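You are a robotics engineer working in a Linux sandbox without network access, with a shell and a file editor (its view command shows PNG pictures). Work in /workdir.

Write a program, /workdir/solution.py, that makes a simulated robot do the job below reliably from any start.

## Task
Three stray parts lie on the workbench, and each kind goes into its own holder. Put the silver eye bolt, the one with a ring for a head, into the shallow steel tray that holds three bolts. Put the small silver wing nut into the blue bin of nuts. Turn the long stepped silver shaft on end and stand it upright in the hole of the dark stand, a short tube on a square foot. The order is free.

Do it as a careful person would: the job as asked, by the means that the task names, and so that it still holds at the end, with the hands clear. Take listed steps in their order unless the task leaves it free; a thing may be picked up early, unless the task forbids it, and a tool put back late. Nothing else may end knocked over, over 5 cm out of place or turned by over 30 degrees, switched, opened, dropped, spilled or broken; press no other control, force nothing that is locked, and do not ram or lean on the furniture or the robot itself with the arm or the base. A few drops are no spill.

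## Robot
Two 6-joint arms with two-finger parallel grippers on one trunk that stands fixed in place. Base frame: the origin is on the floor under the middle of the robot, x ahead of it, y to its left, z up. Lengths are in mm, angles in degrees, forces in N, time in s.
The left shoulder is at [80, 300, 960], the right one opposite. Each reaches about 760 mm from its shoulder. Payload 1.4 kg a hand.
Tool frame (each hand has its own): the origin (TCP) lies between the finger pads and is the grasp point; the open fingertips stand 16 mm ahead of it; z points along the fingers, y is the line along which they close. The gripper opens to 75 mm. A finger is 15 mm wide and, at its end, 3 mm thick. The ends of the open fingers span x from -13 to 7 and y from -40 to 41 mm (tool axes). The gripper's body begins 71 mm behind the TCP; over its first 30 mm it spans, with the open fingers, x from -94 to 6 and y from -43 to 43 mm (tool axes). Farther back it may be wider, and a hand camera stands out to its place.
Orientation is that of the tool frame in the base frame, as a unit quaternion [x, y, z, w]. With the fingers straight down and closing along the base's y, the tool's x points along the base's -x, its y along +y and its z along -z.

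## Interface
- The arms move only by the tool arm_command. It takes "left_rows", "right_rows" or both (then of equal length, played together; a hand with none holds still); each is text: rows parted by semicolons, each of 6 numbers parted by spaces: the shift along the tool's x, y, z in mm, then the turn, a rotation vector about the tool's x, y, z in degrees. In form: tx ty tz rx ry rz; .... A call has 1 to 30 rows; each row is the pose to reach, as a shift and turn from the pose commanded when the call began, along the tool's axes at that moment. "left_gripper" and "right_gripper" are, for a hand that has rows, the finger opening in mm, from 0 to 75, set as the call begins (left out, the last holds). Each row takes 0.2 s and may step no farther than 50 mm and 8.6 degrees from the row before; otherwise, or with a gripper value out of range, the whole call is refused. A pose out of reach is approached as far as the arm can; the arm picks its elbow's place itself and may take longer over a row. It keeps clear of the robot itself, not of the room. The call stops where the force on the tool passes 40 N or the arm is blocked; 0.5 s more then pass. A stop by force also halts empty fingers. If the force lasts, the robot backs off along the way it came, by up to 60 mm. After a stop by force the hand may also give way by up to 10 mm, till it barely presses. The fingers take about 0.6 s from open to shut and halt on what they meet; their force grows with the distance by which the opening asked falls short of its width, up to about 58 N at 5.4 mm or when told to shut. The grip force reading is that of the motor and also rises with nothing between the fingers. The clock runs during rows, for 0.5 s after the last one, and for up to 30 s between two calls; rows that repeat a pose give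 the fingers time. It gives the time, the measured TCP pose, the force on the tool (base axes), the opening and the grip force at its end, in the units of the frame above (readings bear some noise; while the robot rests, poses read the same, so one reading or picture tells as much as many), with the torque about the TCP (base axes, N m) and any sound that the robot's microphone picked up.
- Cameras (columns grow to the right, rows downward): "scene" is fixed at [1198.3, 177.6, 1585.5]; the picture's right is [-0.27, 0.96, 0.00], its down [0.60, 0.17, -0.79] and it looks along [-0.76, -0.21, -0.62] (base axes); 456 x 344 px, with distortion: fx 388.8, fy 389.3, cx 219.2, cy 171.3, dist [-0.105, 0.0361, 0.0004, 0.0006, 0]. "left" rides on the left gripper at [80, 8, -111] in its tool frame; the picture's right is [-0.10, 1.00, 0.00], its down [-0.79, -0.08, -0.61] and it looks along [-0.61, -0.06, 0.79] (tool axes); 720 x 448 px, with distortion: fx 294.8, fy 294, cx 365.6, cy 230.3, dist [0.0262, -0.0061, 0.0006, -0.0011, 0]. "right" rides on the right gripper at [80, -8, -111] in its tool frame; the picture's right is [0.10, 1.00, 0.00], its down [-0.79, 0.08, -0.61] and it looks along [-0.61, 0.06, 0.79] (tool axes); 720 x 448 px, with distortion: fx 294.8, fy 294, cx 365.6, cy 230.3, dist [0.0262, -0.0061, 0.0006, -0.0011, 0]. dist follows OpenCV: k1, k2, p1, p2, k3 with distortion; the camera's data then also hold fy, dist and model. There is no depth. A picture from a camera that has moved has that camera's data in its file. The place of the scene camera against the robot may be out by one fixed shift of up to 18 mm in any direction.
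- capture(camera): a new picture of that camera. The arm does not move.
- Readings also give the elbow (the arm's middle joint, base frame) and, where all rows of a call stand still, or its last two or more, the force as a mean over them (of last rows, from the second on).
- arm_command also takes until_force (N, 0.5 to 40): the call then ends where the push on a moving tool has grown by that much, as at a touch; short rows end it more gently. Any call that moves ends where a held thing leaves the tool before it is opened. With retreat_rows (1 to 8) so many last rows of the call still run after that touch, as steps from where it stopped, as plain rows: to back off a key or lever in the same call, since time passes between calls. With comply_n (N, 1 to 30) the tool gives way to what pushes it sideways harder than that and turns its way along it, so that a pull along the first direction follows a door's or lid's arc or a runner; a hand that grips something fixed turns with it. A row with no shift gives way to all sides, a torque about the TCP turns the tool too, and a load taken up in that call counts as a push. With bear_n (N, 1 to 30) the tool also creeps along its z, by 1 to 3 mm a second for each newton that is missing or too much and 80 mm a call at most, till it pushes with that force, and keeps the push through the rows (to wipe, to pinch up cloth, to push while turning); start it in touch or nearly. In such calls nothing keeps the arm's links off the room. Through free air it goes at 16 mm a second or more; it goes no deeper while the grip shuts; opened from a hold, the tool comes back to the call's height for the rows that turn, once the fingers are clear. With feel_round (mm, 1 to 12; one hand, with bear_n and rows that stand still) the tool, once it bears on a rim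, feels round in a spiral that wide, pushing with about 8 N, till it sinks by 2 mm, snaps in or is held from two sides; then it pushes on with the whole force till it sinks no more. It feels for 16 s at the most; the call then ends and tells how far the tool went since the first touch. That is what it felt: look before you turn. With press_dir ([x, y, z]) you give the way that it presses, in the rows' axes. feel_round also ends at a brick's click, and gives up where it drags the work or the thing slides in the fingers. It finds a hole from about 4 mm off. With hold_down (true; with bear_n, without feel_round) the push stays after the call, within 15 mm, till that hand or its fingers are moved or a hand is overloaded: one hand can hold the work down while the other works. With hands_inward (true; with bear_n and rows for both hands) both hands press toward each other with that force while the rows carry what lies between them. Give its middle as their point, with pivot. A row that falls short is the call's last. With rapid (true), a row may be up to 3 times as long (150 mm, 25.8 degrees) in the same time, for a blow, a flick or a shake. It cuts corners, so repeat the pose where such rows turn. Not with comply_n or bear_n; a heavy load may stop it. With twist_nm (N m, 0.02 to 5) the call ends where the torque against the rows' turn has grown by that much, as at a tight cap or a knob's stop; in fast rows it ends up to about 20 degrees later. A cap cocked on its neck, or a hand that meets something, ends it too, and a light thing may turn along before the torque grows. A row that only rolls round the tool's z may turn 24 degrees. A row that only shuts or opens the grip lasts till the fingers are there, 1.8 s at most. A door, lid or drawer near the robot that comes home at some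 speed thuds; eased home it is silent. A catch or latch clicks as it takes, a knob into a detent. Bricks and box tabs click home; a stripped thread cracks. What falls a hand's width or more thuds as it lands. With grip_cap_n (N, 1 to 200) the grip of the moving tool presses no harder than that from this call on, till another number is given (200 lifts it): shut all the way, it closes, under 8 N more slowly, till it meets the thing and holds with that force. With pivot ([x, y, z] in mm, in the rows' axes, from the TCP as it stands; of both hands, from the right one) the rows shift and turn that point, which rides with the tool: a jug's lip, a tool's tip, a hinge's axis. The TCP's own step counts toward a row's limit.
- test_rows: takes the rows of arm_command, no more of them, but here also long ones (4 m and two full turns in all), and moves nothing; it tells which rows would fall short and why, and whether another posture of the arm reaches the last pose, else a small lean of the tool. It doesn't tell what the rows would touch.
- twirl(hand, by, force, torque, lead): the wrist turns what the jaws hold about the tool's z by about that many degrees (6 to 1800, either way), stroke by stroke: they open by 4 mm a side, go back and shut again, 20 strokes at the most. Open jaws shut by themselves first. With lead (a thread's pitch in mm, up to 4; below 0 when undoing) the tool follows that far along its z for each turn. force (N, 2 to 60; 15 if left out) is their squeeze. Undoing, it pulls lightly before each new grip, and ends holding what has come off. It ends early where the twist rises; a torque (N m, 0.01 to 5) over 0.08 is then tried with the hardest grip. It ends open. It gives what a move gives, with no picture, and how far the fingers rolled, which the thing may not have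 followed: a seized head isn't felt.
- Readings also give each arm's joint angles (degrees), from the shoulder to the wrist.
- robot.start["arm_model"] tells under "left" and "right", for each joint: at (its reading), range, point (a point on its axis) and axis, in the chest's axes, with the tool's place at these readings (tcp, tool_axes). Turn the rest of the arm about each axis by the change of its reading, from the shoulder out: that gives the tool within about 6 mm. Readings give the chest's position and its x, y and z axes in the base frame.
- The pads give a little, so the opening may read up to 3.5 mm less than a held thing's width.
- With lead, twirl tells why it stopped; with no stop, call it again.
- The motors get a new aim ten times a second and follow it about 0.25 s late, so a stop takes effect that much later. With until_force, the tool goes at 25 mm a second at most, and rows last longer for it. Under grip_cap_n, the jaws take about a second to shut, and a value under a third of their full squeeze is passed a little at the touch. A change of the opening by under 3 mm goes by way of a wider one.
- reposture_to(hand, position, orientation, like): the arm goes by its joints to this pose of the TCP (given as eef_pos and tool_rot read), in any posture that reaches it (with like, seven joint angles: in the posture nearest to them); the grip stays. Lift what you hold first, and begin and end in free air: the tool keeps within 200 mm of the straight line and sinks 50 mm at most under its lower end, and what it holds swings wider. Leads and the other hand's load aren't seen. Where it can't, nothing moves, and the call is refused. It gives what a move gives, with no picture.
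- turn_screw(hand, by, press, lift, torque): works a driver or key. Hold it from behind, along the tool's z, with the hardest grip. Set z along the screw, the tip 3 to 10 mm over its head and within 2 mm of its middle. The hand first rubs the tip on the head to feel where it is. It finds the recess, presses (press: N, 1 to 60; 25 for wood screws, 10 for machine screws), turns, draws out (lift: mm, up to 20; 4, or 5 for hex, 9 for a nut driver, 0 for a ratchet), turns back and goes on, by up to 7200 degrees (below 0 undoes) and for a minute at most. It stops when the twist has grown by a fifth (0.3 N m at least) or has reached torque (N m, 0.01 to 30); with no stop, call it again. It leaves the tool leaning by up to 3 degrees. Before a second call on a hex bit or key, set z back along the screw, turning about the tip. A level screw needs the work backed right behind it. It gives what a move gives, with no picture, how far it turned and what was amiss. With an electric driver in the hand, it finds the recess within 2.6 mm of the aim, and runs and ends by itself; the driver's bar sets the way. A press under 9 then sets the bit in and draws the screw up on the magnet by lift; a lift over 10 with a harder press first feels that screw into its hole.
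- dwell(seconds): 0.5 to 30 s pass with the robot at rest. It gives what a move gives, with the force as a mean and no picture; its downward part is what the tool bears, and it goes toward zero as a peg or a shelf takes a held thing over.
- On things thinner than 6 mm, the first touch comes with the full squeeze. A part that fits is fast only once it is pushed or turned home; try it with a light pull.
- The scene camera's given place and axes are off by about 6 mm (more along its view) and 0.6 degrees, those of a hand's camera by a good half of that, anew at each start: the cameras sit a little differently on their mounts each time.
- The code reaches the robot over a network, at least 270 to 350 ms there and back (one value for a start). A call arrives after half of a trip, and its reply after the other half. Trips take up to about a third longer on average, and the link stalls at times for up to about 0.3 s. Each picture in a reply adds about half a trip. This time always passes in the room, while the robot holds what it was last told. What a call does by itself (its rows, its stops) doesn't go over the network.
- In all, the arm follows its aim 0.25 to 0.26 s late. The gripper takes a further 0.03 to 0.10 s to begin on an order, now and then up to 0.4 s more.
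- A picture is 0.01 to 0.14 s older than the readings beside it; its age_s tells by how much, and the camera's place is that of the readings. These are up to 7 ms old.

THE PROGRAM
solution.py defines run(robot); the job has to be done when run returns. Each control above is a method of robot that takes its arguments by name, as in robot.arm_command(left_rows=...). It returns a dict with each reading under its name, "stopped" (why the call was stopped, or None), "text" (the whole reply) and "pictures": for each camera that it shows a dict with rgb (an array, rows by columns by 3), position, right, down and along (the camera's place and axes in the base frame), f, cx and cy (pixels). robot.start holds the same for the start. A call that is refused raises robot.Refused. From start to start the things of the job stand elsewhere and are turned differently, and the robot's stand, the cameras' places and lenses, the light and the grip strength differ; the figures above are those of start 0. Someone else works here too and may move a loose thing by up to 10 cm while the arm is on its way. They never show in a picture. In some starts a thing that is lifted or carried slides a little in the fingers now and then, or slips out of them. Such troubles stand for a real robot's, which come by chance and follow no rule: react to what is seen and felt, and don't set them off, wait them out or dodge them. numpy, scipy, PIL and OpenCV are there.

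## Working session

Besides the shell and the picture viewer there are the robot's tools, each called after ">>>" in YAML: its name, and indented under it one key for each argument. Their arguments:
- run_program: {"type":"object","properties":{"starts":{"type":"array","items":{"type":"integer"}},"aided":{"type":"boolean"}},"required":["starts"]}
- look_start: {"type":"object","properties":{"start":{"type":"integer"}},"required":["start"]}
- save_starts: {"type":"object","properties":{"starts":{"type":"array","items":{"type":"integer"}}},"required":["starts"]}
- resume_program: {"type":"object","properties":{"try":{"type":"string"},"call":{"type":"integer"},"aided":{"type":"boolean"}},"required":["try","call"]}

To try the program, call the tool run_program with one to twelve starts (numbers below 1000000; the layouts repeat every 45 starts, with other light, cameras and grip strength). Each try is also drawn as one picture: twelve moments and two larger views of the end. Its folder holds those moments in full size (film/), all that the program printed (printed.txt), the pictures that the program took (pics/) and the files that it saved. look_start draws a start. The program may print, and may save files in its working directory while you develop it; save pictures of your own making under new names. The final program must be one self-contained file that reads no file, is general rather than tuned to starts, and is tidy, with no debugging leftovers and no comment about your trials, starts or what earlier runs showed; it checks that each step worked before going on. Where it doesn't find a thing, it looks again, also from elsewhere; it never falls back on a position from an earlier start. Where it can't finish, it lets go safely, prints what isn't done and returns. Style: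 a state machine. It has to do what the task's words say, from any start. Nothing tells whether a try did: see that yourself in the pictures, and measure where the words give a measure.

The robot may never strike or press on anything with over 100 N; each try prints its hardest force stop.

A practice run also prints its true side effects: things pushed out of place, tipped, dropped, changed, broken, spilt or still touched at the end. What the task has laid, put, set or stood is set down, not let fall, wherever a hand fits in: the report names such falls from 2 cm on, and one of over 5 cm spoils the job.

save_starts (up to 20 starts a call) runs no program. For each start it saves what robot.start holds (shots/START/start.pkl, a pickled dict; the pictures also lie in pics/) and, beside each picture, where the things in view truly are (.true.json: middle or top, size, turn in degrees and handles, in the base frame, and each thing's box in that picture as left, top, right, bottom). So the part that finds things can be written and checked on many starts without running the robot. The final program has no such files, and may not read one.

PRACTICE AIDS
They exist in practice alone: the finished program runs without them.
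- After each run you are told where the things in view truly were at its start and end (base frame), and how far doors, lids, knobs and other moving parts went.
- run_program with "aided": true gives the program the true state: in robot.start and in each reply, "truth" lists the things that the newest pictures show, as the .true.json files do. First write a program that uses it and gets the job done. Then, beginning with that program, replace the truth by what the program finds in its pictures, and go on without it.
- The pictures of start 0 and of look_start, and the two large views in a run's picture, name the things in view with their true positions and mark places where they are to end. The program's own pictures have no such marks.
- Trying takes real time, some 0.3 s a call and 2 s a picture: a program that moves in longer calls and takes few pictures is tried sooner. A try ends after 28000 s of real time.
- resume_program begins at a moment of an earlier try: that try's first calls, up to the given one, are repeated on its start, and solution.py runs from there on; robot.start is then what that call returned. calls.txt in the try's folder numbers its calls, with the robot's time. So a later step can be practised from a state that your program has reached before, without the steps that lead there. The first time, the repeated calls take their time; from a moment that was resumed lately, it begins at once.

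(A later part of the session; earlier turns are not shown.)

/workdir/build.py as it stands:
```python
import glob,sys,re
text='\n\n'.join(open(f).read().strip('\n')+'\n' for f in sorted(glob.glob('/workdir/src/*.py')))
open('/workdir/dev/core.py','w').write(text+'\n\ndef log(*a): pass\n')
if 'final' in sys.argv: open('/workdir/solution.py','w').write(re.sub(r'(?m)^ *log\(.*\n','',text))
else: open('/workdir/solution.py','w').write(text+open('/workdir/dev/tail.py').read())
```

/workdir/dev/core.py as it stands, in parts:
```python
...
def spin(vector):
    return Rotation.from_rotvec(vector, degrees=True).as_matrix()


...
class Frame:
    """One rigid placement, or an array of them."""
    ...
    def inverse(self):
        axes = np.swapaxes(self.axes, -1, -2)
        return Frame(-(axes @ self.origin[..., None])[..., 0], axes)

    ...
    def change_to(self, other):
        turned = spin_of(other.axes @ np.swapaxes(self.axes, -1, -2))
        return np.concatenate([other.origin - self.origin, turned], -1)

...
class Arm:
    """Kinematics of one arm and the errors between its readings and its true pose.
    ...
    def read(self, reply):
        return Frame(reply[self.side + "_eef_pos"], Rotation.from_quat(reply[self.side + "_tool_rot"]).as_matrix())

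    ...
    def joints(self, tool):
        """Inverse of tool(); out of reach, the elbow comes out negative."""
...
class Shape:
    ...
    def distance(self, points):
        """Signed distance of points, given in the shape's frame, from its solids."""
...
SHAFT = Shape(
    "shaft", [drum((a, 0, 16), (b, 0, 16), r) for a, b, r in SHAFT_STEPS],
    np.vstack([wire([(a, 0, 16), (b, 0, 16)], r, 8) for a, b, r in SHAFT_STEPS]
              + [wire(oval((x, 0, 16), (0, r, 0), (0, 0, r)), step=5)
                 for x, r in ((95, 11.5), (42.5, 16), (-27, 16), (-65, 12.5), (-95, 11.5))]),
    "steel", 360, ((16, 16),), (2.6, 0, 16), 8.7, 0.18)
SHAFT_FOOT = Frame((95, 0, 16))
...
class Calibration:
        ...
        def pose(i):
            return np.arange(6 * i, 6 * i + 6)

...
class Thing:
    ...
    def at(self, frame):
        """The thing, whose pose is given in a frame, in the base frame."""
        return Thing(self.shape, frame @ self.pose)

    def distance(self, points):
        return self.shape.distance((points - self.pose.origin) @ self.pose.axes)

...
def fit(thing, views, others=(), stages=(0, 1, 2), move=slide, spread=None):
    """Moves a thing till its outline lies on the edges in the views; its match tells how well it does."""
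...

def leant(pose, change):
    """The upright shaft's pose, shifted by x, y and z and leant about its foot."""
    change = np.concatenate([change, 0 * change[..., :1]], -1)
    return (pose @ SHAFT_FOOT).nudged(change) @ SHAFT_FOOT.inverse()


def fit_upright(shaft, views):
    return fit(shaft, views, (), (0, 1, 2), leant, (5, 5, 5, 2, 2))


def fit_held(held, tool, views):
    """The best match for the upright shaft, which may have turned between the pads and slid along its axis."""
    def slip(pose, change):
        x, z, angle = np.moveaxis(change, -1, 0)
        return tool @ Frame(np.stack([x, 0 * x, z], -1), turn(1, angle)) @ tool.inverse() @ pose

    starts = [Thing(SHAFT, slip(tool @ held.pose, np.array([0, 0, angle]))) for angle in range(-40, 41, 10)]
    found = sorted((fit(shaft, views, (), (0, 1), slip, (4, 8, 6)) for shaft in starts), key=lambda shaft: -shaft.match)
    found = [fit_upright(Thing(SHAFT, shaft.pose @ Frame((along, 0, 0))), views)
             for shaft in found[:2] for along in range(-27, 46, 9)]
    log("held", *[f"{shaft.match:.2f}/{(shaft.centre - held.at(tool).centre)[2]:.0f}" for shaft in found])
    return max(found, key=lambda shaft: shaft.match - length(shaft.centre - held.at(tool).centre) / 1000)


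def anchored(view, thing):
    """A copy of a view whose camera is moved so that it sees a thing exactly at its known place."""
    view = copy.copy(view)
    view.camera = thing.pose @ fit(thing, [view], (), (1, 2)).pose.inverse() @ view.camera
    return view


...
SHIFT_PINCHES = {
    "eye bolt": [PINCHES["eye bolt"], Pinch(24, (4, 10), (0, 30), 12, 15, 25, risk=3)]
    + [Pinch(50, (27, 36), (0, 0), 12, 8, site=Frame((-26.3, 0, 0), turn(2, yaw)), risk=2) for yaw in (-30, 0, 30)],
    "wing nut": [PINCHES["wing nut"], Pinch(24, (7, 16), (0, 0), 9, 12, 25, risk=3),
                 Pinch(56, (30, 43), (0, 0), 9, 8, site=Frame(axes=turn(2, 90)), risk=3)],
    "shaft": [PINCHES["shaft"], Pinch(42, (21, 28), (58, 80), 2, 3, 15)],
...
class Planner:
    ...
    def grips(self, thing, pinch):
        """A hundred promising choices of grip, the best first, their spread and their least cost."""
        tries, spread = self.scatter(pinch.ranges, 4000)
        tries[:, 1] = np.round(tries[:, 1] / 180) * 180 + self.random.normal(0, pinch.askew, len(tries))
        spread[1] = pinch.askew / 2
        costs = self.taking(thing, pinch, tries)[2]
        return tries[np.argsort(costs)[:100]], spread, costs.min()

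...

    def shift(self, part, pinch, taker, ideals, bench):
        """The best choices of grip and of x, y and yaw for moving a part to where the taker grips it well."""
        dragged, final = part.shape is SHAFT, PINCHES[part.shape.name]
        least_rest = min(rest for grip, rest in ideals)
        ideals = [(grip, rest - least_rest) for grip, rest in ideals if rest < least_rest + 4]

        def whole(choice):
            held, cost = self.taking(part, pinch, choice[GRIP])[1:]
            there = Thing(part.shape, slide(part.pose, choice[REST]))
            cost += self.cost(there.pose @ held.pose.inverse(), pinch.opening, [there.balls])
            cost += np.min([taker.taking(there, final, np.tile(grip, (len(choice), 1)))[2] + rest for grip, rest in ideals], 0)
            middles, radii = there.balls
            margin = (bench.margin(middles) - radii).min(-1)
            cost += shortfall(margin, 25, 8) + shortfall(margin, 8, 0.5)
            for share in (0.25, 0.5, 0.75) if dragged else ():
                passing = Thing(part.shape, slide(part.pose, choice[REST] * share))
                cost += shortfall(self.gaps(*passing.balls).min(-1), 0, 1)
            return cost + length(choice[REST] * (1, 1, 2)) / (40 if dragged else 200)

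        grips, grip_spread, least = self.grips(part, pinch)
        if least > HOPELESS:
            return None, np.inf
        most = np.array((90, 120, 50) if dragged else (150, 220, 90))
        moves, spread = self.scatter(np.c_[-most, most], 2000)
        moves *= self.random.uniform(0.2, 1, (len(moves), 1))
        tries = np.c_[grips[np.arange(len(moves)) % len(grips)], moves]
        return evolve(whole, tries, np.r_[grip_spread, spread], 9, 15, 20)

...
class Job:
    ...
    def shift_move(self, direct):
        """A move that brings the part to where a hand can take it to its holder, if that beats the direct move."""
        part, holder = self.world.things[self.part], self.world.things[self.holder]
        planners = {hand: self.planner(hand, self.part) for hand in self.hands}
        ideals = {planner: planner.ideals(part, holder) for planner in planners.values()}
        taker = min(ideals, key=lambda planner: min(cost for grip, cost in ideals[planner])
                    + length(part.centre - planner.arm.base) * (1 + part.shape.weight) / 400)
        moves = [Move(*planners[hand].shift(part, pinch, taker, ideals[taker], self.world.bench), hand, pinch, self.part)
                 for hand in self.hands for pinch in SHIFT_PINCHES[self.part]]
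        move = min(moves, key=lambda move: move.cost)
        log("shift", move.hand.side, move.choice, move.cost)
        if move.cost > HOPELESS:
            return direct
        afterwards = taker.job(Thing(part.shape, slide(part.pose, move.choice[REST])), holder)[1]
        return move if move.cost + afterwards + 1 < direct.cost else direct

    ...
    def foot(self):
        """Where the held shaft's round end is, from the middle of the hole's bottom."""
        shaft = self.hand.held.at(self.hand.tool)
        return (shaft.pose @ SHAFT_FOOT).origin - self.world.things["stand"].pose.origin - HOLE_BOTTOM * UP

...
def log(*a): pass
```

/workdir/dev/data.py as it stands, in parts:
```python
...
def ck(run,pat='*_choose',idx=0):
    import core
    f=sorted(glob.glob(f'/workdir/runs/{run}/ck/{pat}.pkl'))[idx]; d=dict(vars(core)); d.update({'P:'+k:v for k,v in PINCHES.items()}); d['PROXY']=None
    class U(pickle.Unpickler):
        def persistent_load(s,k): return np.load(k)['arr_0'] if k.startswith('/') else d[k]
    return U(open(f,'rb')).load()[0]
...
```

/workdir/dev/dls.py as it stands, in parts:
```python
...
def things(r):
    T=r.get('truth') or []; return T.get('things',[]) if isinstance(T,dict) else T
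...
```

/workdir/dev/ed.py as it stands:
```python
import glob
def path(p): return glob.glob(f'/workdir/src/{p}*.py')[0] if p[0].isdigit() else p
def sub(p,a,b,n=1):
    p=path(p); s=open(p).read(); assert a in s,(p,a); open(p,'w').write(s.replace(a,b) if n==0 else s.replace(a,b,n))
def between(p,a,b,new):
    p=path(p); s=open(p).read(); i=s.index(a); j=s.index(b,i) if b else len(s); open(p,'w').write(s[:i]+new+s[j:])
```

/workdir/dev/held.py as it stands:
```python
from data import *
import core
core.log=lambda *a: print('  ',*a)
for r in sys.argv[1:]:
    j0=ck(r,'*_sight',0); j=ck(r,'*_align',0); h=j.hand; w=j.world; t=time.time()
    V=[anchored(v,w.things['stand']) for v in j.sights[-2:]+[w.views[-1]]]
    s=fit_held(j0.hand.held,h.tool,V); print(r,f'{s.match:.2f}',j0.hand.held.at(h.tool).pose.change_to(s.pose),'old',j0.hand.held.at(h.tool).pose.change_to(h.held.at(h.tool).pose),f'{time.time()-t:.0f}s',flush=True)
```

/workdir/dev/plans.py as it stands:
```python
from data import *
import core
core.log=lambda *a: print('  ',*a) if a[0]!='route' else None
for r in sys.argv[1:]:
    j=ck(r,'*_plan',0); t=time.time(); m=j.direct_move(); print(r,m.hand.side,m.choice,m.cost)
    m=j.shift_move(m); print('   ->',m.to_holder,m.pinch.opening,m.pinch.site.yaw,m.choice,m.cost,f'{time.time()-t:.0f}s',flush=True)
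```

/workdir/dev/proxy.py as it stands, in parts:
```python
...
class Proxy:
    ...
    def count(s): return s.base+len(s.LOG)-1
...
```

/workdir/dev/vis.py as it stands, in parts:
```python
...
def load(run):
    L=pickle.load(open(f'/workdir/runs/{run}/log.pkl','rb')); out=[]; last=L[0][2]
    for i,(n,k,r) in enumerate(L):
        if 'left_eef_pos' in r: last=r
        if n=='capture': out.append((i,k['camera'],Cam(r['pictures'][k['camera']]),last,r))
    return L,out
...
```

```bash
cd /workdir && dev/py - <<'E'
from ed import *
sub('40','return self.shape.distance((points - self.pose.origin) @ self.pose.axes)','return self.shape.distance((points - self.pose.origin[..., None, :]) @ self.pose.axes)')
E
python build.py; cat > dev/held2.py <<'E'
from data import *
import core
rng=np.random.default_rng(0)
for r in sys.argv[1:]:
    j=ck(r,'*_insert',0); h=j.hand; w=j.world; t=time.time()
    V=[anchored(v,w.things['stand']) for v in w.views[-3:]]
    s0=h.held.at(h.tool); foot=lambda s:(s.pose@SHAFT_FOOT)
    R=[]
    for k in range(40):
        s=fit(Thing(SHAFT,leant(s0.pose,rng.normal(0,1,5)*(2,2,2,1.2,1.2))),V,(),(0,1,2) if k%2 else (1,2),leant,(5,5,5,2,2)); R.append(np.r_[100*s.match,foot(s0).change_to(foot(s))[:5],k%2])
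    R=np.array(R); R=R[np.argsort(-R[:,0])]
    print(r,f'{time.time()-t:.0f}s'); print(R[[0,1,2,10,20,30,39]],flush=True)
E
(dev/py dev/held2.py 020_start18 019_start9 020_start21 019_start8 > /tmp/a.txt 2>&1 &  dev/py dev/plans.py 020_start21 019_start8 019_start26 020_start20 > /tmp/b.txt 2>&1; wait); cat /tmp/a.txt /tmp/b.txt
```

```text
020_start18 2s
[[29.4 -0.1 -0.1 -0.1 -0.1  0.   1. ]
 [29.4 -0.1  0.  -0.1  0.   0.   0. ]
 [29.3 -0.1  0.  -0.1  0.   0.   0. ]
 [29.3 -0.  -0.  -0.   0.   0.   0. ]
 [29.2 -0.  -0.  -0.   0.   0.   0. ]
 [29.1 -0.1 -0.1 -0.   0.   0.1  1. ]
 [28.8  0.   0.3 -0.1  0.2 -0.   0. ]]
019_start9 2s
[[28.   0.2  1.1  0.3  1.8 -0.4  1. ]
 [27.9 -0.2  1.1  0.3  1.7 -0.3  0. ]
 [27.6  0.1  1.5  0.4  2.  -0.4  0. ]
 [27.4 -0.2  1.2  0.2  1.7 -0.3  0. ]
 [25.9  0.1  0.7 -0.3  0.4 -0.1  1. ]
 [24.7  0.4  1.1 -0.9 -1.   0.2  0. ]
 [23.   0.6  1.4 -1.6 -2.8  0.6  0. ]]
020_start21 2s
[[28.7  0.3  0.7  0.1  2.3 -0.7  1. ]
 [28.7  0.2  0.6  0.2  2.2 -0.6  1. ]
 [28.7  0.3  0.8  0.2  2.3 -0.7  1. ]
 [28.4  0.1  0.5  0.2  2.2 -0.6  0. ]
 [27.5 -0.1 -0.5  0.1 -0.2  0.   1. ]
 [27.3  0.1  0.1  0.3  2.  -0.7  0. ]
 [25.8 -0.1 -0.2  0.2  1.2 -0.4  0. ]]
019_start8 2s
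[[27.9 -0.4 -0.7 -0.2 -1.2  0.5  0. ]
 [27.8 -0.4 -0.7 -0.2 -1.2  0.4  1. ]
 [27.8 -0.4 -0.7 -0.2 -1.1  0.4  1. ]
 [27.6  0.   0.1  0.   0.1  0.   1. ]
 [27.4  0.   0.1 -0.   0.   0.   1. ]
 [27.2  0.1  0.3  0.1  0.1 -0.   1. ]
 [23.4 -0.1  0.1 -0.8 -3.4  1.   1. ]]
020_start21 left [ 21.7 -34.6  18.2   0.    0.   38.8  -6.8  56.3  39.9 -18.4 -14.9] 7.212610548310479
   shift left [  0.    0.8   7.3   0.    0.   -8.6 -15.   -0.8] 2.592656129072786
   -> False 50 29.999999999999996 [  0.    0.8   7.3   0.    0.   -8.6 -15.   -0.8] 2.592656129072786 50s
019_start8 left [  20.8  212.4  -30.3    0.     0.    37.6   -6.7 -108.7  -12.9   29.4  -16.4] 11.954338474952937
   shift right [  0.   -1.9  19.8   0.    0.   15.6 -14.7  -3. ] 3.60376155976714
   -> False 50 29.999999999999996 [  0.   -1.9  19.8   0.    0.   15.6 -14.7  -3. ] 3.60376155976714 55s
019_start26 left [ 16.8 214.9 -28.4   0.    0.   40.5   6.4  16.4  32.6 -35.7 -10. ] 19.982778057746287
   shift left [  0.    2.9  20.9   0.    0.    1.8 -19.7 -12.6] 2.9132003242499067
   -> False 50 0.0 [  0.    2.9  20.9   0.    0.    1.8 -19.7 -12.6] 2.9132003242499067 56s
020_start20 left [ 22.2 -34.1  15.7   0.    0.   37.1  -6.5  56.8  28.4 -21.9 -18.3] 6.008702161146789
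   shift left [  0.   -0.6  10.    0.    0.   12.5 -17.8   3.7] 2.6456996239286426
   -> False 50 29.999999999999996 [  0.   -0.6  10.    0.    0.   12.5 -17.8   3.7] 2.6456996239286426 52s
```

```bash
cd /workdir && dev/py - <<'E'
from ed import *
between('40','def leant(','def fit_held(','''def leant(pose, change):
    """The shaft's pose, shifted along its own axes and leant about its foot, around its y and z."""
    turned = spin(np.concatenate([0 * change[..., :1], change[..., 3:]], -1))
    return pose @ SHAFT_FOOT @ Frame(change[..., :3], turned) @ SHAFT_FOOT.inverse()


def fit_upright(shaft, views):
    """Fits the upright shaft, which can turn between the pads but hardly lean across them."""
    return fit(shaft, views, (), (0, 1, 2), leant, (5, 5, 5, 2, 0.5))


''')
sub('50','''    def shift(self, part, pinch, taker, ideals, bench):''','''    def pinches(self, part):
        """The two best ways of gripping a part in order to shift it."""
        return sorted(SHIFT_PINCHES[part.shape.name], key=lambda pinch: self.grips(part, pinch)[2])[:2]

    def shift(self, part, pinch, taker, ideals, bench):''')
sub('70','for hand in self.hands for pinch in SHIFT_PINCHES[self.part]]','for hand in self.hands for pinch in planners[hand].pinches(part)]')
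E
python build.py; sed -i 's/leant,(5,5,5,2,2))/leant,(5,5,5,2,.5))/; s/(2,2,2,1.2,1.2)/(2,2,2,1.2,.2)/' dev/held2.py; (dev/py dev/held.py 020_start23 019_start15 019_start9 020_start21 018_start17 018_start3 020_start18 019_start8 | grep -v '  held' > /tmp/a.txt 2>&1 &  dev/py dev/plans.py 019_start26 > /tmp/b.txt 2>&1; wait); cat /tmp/a.txt /tmp/b.txt
cat > dev/verdict.py <<'E'
import sys,re,glob,os,numpy as np
for d in sorted(glob.glob('/workdir/runs/%s*'%sys.argv[1]),key=lambda d:int(d.split('start')[-1])):
    L=open(d+'/calls.log').read(); last={}
    for m in re.finditer(r'\|(\w+) (-?\d+) (-?\d+) (-?\d+) y(-?\d+) t(-?\d+)',L): last[m[1]]=np.array(m.groups()[1:],float)
    def local(a,b):
        if a not in last or b not in last: return None
        v=last[a][:2]-last[b][:2]; t=np.radians(last[b][3]); return (round(v[0]*np.cos(t)+v[1]*np.sin(t)),round(-v[0]*np.sin(t)+v[1]*np.cos(t)),int(last[a][2]))
    b,n,s=local('bolt','tray'),local('nut','bin'),local('shaft','stand')
    ok=[b and abs(b[0])<75 and abs(b[1])<50 and b[2]<885, n and abs(n[0])<74 and abs(n[1])<116 and n[2]<890, s and abs(s[0])<4 and abs(s[1])<4 and s[2]<966] if last else ['?']
    c=lambda k:len(re.findall('> STATE '+k,L))
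    print(os.path.basename(d)[4:],'OK' if all(ok) else 'FAIL',b,n,s,'calls',L.count('\n#'),*[f'{k}:{c(k)}' for k,u in(('grasp',4),('look_for',0),('recover',0),('sight',1),('insert',1),('put_back',0)) if c(k)>u],'search:%d'%(len(re.findall('> search',L))-6),'drops',re.findall(r'> drop (-?\d+)',L),'CAP'*('> CAP' in L),'TRACE'*('Traceback' in L))
E
python dev/verdict.py 019; python dev/verdict.py 020
```

```text
020_start23 0.27 [ -5.    0.1 -12.5   0.8   0.4   0. ] old [-3.   2.1 25.1 -1.   1.6 -0. ] 1s
019_start15 0.22 [ 4.   2.5 -3.6 -0.5 -1.1 -0. ] old [ 5.2  5.2 -4.6 -4.   0.3  0. ] 1s
019_start9 0.24 [-4.3  0.5 -5.   0.5  0.4  0. ] old [-3.3  4.4 -6.  -2.2  0.9  0. ] 1s
020_start21 0.29 [-2.1 -1.1 -5.1  0.6  1.  -0. ] old [-2.2 -1.1 -5.1  0.5  1.1 -0. ] 2s
018_start17 0.25 [-5.4 -5.4  2.9  1.   1.3  0. ] old [  1.9  -5.2 -23.2   5.3   0.   -2.7] 1s
018_start3 0.23 [-1.   2.4  0.1 -0.4 -0.3 -0. ] old [-6.4  3.5 -1.4  1.6 -0.4 -0. ] 2s
020_start18 0.30 [-1.6  0.3 -9.8  0.5  1.  -0. ] old [-1.6  0.4 -9.8  0.4  1.1 -0. ] 1s
019_start8 0.25 [-1.6  1.3 -8.4  0.3  0.9 -0. ] old [-1.6  1.3 -8.8  0.4  0.9 -0. ] 2s
019_start26 left [ 16.8 214.9 -28.4   0.    0.   40.5   6.4  16.4  32.6 -35.7 -10. ] 19.982778057746287
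   shift left [  0.    2.5  21.6   0.    0.    1.1 -17.7  -8.5] 2.9206323774759944
   -> False 50 0.0 [  0.    2.5  21.6   0.    0.    1.1 -17.7  -8.5] 2.9206323774759944 47s
start8 OK (50, 1, 868) (24, 66, 874) (0, 2, 963) calls 282 insert:2 search:3 drops ['14', '0']  
start9 OK (46, 3, 868) (-13, -25, 874) (0, 0, 963) calls 295 grasp:5 insert:3 search:1 drops ['10', '0']  
start10 OK (41, -2, 868) (-32, -89, 875) (-1, -2, 963) calls 201 grasp:5 look_for:1 search:1 drops ['6', '7']  
start12 OK (36, 0, 868) (-14, 70, 874) (0, -1, 963) calls 184 search:1 drops ['11', '3']  
start14 OK (44, -1, 868) (30, 65, 874) (1, 1, 963) calls 191 search:0 drops ['10', '3']  
start15 OK (50, -5, 868) (6, 69, 869) (0, 0, 963) calls 268 grasp:6 look_for:1 recover:1 search:3 drops ['9', '5']  
start16 OK (46, 1, 868) (31, -89, 874) (0, 0, 963) calls 213 grasp:5 look_for:1 search:1 drops ['8', '2']  
start26 OK (51, -4, 868) (-48, -87, 870) (-1, 1, 963) calls 226 grasp:5 search:0 drops ['13', '28']  
start18 OK (43, 2, 868) (-25, -90, 874) (0, 0, 963) calls 309 grasp:5 insert:3 search:0 drops ['5', '5']  
start20 OK (45, 0, 868) (-5, 79, 874) (0, 1, 963) calls 231 grasp:6 look_for:2 recover:3 search:2 drops ['9', '7']  
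start21 OK (41, 2, 868) (-25, -89, 875) (1, 1, 963) calls 383 grasp:8 look_for:3 insert:3 search:5 drops ['6', '6']  
start22 OK (42, -1, 868) (-8, -33, 875) (-1, -1, 963) calls 233 grasp:6 search:0 drops ['7', '6']  
start23 OK (37, -5, 868) (-24, -10, 874) (-1, 0, 963) calls 364 grasp:6 sight:3 put_back:1 search:1 drops ['10', '9']  
start24 OK (48, -2, 868) (-26, -10, 874) (0, 0, 963) calls 188 search:1 drops ['4', '14']  
start25 OK (49, -2, 868) (12, 72, 874) (1, 0, 963) calls 193 search:1 drops ['6', '4']  
start27 OK (42, -1, 868) (-26, -88, 874) (0, 0, 963) calls 230 grasp:6 search:0 drops ['9', '4']  
```

```bash
cd /workdir && for r in 019_start10 019_start16 020_start20; do echo == $r; W=150 dev/lg $r | grep -vE "route|unmoved|capture [a-z]+( cpu [0-9.]+)?$|^> (found|peek)" > /tmp/l.txt; grep -nE "STATE (look_for|recover)" /tmp/l.txt | cut -d: -f1 | while read n; do sed -n "$((n-7)),$((n+1))p" /tmp/l.txt; echo ..; done; done | awk '!s[$0]++ || /^\.\./'
```

```text
== 019_start10
#56 r n 5 pos [567.1, -1.5, 879.7] w 44.0 0.1
> touch 2 0.08 [0.2 -0.5 -2.1 -0.3 0.2 0. ]
#57 r n 5 {'g': 0.0} pos [568.1, -1.5, 879.6] w 0.0 42.9
> width 0.00
#58 r n 5 {'g': 4.0} pos [567.5, -0.6, 880.0] w 4.1 0.1
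#59 r n 5 {'g': 44.0} pos [567.6, -0.8, 880.0] w 44.2 0.0
#60 r n 10 pos [554.3, -4.5, 925.7] w 44.2 0.1
> STATE look_for wing nut
#62 r n 12 {'g': 75.0} cpu 2.0 pos [557.5, 40.2, 1015.7] w 74.9 0.1
..
== 019_start16
#58 r n 5 pos [641.9, 16.1, 888.8] w 44.0 0.1
> touch 2 11.08 [0.5 -0.3 -13.1 -0.2 0.2 -0.2]
#59 r n 2 pos [644.1, 17.2, 891.0] w 44.0 0.1
> touch 7 13.27 [-1.6 -1.4 -20.3 -0.5 0.9 -0. ]
#60 r n 2 pos [644.3, 17.4, 886.3] w 44.0 0.1
> touch 12 8.56 [-1.8 -1.6 -20.6 -0.5 0.9 -0. ]
#61 r n 10 pos [619.9, 6.1, 935.7] w 44.0 0.2
#63 r n 14 {'g': 75.0} pos [613.6, 23.7, 1016.0] w 74.7 0.1
..
== 020_start20
> near [-0.1 -0.3 -0. -0. 0.2 -0.1]
#30 l n 5 pos [546.9, 112.7, 876.6] w 24.0 0.1
> touch 2 -0.15 [-0.2 -0.2 -1.8 0.2 0.3 0.3]
#31 l n 5 {'g': 0.0} pos [548.0, 113.1, 876.5] w 6.4 55.3 |bolt 522 105 864 y10 t3
> width 6.40
> STATE lift eye bolt
#32 l n 9 pos [539.6, 111.5, 921.2] w 0.4 41.5 |bolt 520 109 864 y1 t0
> STATE recover eye bolt
#33 p pos [539.3, 112.0, 919.7] w 0.4 41.3 stopped (left hand): the held thing left the tool; the commanded pose is now the measured one
..
#34 p pos [539.0, 112.5, 918.4] w 0.4 41.3
..
#35 repos r n 1 pos [383.9, -331.7, 1077.0] w 75.2 0.1
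#36 l n 5 {'g': 15.4} pos [539.0, 112.6, 918.5] w 15.0 0.1
#37 l n 9 pos [527.3, 109.5, 980.1] w 15.0 0.1
> STATE look_for eye bolt
#39 l n 7 {'g': 75.0} cpu 4.3 pos [483.8, 80.0, 988.2] w 74.9 0.2
..
> near [-0.4 0.2 1.3 0. 0.2 -0.1]
#50 l n 5 pos [527.4, 113.0, 874.6] w 39.8 0.1
> touch 2 -0.09 [-1.7 -0.2 -1.9 0. 0.3 -0.3]
#51 l n 5 {'g': 0.0} pos [528.1, 113.0, 875.0] w 6.2 54.9 |bolt 522 106 864 y42 t0
> width 6.20
#52 l n 9 pos [521.4, 109.1, 920.2] w 0.0 42.5 stopped in row 9 (left hand): the held thing left the tool; the commanded pose is now the measured one 
#53 p pos [521.5, 109.4, 920.3] w 0.0 42.2
..
#54 repos r n 1 pos [385.1, -331.6, 1077.6] w 75.2 0.1
#55 l n 5 {'g': 15.0} pos [521.5, 109.5, 920.3] w 14.9 0.1
#56 l n 9 pos [518.4, 106.9, 977.5] w 14.9 0.0
#58 l n 13 {'g': 75.0} cpu 1.7 pos [429.5, 89.2, 978.0] w 75.0 0.1
..
```

```bash
cd /workdir && W=150 dev/lg 019_start10 | grep -vE "route|unmoved|^> (found)" | sed -n '/STATE plan wing/,/STATE lift/p' | grep -E "^>|\|" | head -24; echo; W=150 dev/lg 019_start16 | grep -vE "route|unmoved|^> (found)" | sed -n '/STATE plan wing/,/STATE lift/p' | head -26;  dev/st 020_start20 | grep -E "direct|shift|search eye"
```

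```text
> STATE plan wing nut
> direct right [0. 7.5 33.3 0. 0. -19. 63.3 0.5 16.8 -4.7 5.8] 1.27
> STATE approach wing nut
> confirm wing nut <571.9 -2.2 867 y-8 m0.34 v5> <571.3 -1.2 867 y-17 m0.27 v1> 3.78
> STATE grasp wing nut
#52 r n 5 pos [557.6, 0.4, 914.4] w 44.0 0.2 |nut 577 75 870 y-4 t0
> near [-0.5 0.4 0.5 -0. 0. -0. ]
> touch 2 0.08 [0.2 -0.5 -2.1 -0.3 0.2 0. ]
> width 0.00
> STATE look_for wing nut
> peek right [556.6 40.2 1016.7] 0.73
> peek left [600.2 67.9 1014.2] 3.15
> search wing nut <577.6 76.1 867 y176 m0.26 v3>
> STATE plan wing nut
> direct right [0. 187.4 46. 0. 0. -23.8 -79.3 -12.2 55.8 -11.6 9.7] 3.29
> STATE approach wing nut
> confirm wing nut <577.7 76.4 867 y176 m0.26 v3> <576.3 74.6 867 y171 m0.18 v1> 3.64
> STATE grasp wing nut
> near [-0.6 -0.3 -0. -0.2 0.4 0.1]
> touch 2 -0.08 [1. -0.3 -1.9 0. 0.3 0. ]
#76 r n 5 {'g': 0.0} pos [573.4, 77.8, 879.7] w 11.7 55.7 |nut 578 78 870 y5 t1
> width 11.70
> STATE lift wing nut

> STATE plan wing nut
#46 capture scene cpu 3.0
> direct right [0. 201.7 48.4 0. 0. 30. -85.6 8.6 52.9 11.1 3.7] 2.82
> STATE approach wing nut
#47 l n 19 {'g': 75.0} cpu 8.6 pos [385.2, 332.0, 1086.6] w 74.9 0.0
#48 r n 19 {'g': 75.0} pos [618.1, 8.3, 942.4] w 75.2 0.1
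#49 capture right
> confirm wing nut <646.7 20.1 867 y175 m0.33 v5> <646.2 19.0 867 y171 m0.29 v1> 2.31
> STATE grasp wing nut
#50 r n 2 {'g': 44.0} cpu 4.7 pos [617.6, 8.1, 938.4] w 44.0 0.1
#51 r n 5 pos [626.8, 11.6, 911.6] w 44.0 0.1
#52 r n 3 pos [633.9, 13.8, 892.2] w 44.0 0.2
#53 r n 2 pos [638.1, 14.8, 895.0] w 44.0 0.0
#54 r n 2 pos [636.8, 14.2, 886.7] w 44.0 0.1
#55 r n 2 pos [636.3, 13.7, 886.3] w 44.0 0.1
#56 r n 2 pos [634.7, 13.0, 888.2] w 44.0 0.1
#57 r n 2 pos [636.0, 13.9, 896.0] w 44.0 0.0
> near [-0.1 -0.1 -3.4 0.1 -0.1 -0.2]
#58 r n 5 pos [641.9, 16.1, 888.8] w 44.0 0.1
> touch 2 11.08 [0.5 -0.3 -13.1 -0.2 0.2 -0.2]
#59 r n 2 pos [644.1, 17.2, 891.0] w 44.0 0.1
> touch 7 13.27 [-1.6 -1.4 -20.3 -0.5 0.9 -0. ]
#60 r n 2 pos [644.3, 17.4, 886.3] w 44.0 0.1
> touch 12 8.56 [-1.8 -1.6 -20.6 -0.5 0.9 -0. ]
#61 r n 10 pos [619.9, 6.1, 935.7] w 44.0 0.2
> STATE look_for wing nut
> search eye bolt <513.2 110.9 864 y-0 m0.39 v6>
> direct left [4.9 221.2 -8.8 0. 0. 40. 6.7 53.8 12.1 -27.2 -3.6] 8.09
> shift left [30.3 10.1 22.9 7.1 0. 11.8 -21.3 -15.4] 5.90
> search eye bolt <514.2 110.3 864 y1 m0.38 v3>
> direct left [5.4 221.3 -10.8 0. 0. 37.8 -6.7 -119.9 -16.6 24.7 -13.5] 7.15
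> search eye bolt <514.7 102.6 864 y42 m0.38 v3>
> direct left [7.8 194. -9.9 0. 0. 37.4 -6.6 -119.3 -14.1 18.9 -4.9] 1.18
> direct right [0. 188.1 28.5 0. 0. -9.9 80.8 49.2 4.6 -10.3 -9. ] 0.58
> direct left None inf
> shift left [65.9 -0.3 18.9 0.4 0. -11.4 -80.5 -3. ] 2.09
> direct left [2.8 179.5 -6.4 -1.1 0.9 161.4 -1.1 -6.1] 0.03
```

```bash
cd /workdir && cat > dev/jl.py <<'E'
from data import *
run,side,a,b=sys.argv[1],sys.argv[2],int(sys.argv[3]),int(sys.argv[4])
L=pickle.load(open(f'/workdir/runs/{run}/log.pkl','rb')); st=L[0][2]; arm=Arm(st,side); cmd=arm.read(st)
for i,(n,k,r) in enumerate(L[1:b+1],1):
    if n=='arm_command' and side+'_rows' in k:
        row=np.array(k[side+'_rows'].split(';')[-1].split(),float); cmd=cmd@Frame(row[:3],spin(row[3:]))
    elif n=='reposture_to' and k['hand']==side: cmd=Frame(k['position'],Rotation.from_quat(k['orientation']).as_matrix())
    else: continue
    if i>=a: q=arm.joints(arm.read(r)); print(i,r['time'],'cmd',cmd.origin,arm.joints(cmd),'q-cmd',q-arm.joints(cmd),arm.read(r).origin-cmd.origin,r[side+'_wrist_force'])
E
dev/py dev/jl.py 019_start16 right 48 61; dev/py - <<'E'
from data import *
j=ck('019_start16','*_grasp',1); print(j.hand.arm.errors)
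E
```

```text
48 175.5 cmd [617.6   6.2 935.5] [30.7 55.5 29.9 47.2 10.2 10.8] q-cmd [ 0.1 -0.2 -0.8  0.3 -0.2 -0.2] [0.5 2.1 6.9] [4.4, 3.2, 0.6]
50 179.6 cmd [616.2   7.8 937.1] [30.8 55.1 30.4 47.  10.  10.8] q-cmd [-0.   0.3 -0.7  0.2  0.  -0.1] [1.4 0.3 1.3] [-6.7, -4.6, -1.5]
51 181.4 cmd [629.3  11.8 907.4] [30.5 60.3 27.5 44.7  9.7 10.6] q-cmd [ 0.1 -0.6  0.2  0.7  0.2  0.2] [-2.5 -0.2  4.2] [-8.2, -5.0, -1.3]
52 182.9 cmd [637.7  13.8 889.2] [30.2 63.9 24.7 43.8  9.5 10.3] q-cmd [ 0.2 -0.6  0.2  1.   0.4  0.5] [-3.8  0.   3. ] [-10.7, -5.7, -0.9]
53 184.2 cmd [639.3  13.7 889.5] [30.1 64.2 24.1 43.8  9.4 10.2] q-cmd [ 0.2 -0.8  0.4  0.   0.4  0.3] [-1.2  1.1  5.5] [-3.9, -1.9, 0.0]
54 185.5 cmd [637.5  12.9 887.6] [30.1 63.6 25.5 43.2  9.3 10.2] q-cmd [ 0.2 -0.3  0.9 -0.8  0.4  0.3] [-0.7  1.3 -0.9] [2.6, 2.1, -0.1]
55 186.7 cmd [636.8  12.5 892.3] [30.1 63.4 24.8 44.2  9.3 10.2] q-cmd [ 0.2 -0.1  1.6 -1.6  0.5  0.3] [-0.5  1.2 -6. ] [3.8, 2.8, -0.5]
56 188.0 cmd [636.3  12.5 897.3] [30.1 63.3 23.8 45.3  9.2 10.2] q-cmd [ 0.2  0.1  1.6 -1.2  0.3  0.2] [-1.6  0.5 -9.1] [-0.8, -0.5, -0.8]
57 189.2 cmd [637.2  13.1 900.8] [30.1 63.6 22.7 46.   9.3 10.2] q-cmd [ 0.2  0.   0.9 -0.6  0.2  0. ] [-1.2  0.8 -4.8] [-2.2, -0.7, -0.8]
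58 191.1 cmd [643.8  15.  883.9] [30.  66.9 20.  45.3  9.1 10.1] q-cmd [ 0.2 -0.8  0.6  0.1  0.2  0.1] [-1.9  1.1  4.9] [-13.6, -7.7, -1.4]
59 192.4 cmd [644.   15.2 878.9] [30.  66.9 21.1 44.2  9.1 10.1] q-cmd [ 0.2 -0.9 -0.5  0.4  0.4  0.2] [ 0.1  2.  12.1] [0.6, 0.5, 1.6]
60 193.7 cmd [644.2  15.3 873.9] [30.  67.  22.2 43.1  9.1 10.1] q-cmd [ 0.2 -0.8 -0.7  0.7  0.4  0.2] [ 0.1  2.1 12.4] [-1.4, 0.4, 1.7]
61 196.5 cmd [617.2   7.  945.4] [30.6 55.5 27.9 49.   9.6 10.6] q-cmd [-0.2  1.1 -0.2 -0.5 -0.2 -0.3] [ 2.7 -0.9 -9.7] [5.4, 2.7, -0.3]
[ 0.1 -0.4 -0.3 -0.6  0.5 -1.3  0.7  0.2  0.2 -0.7  1.  -0.9 -3.2  0.5 -3.8 -0.2 -0.4  0.1]
```

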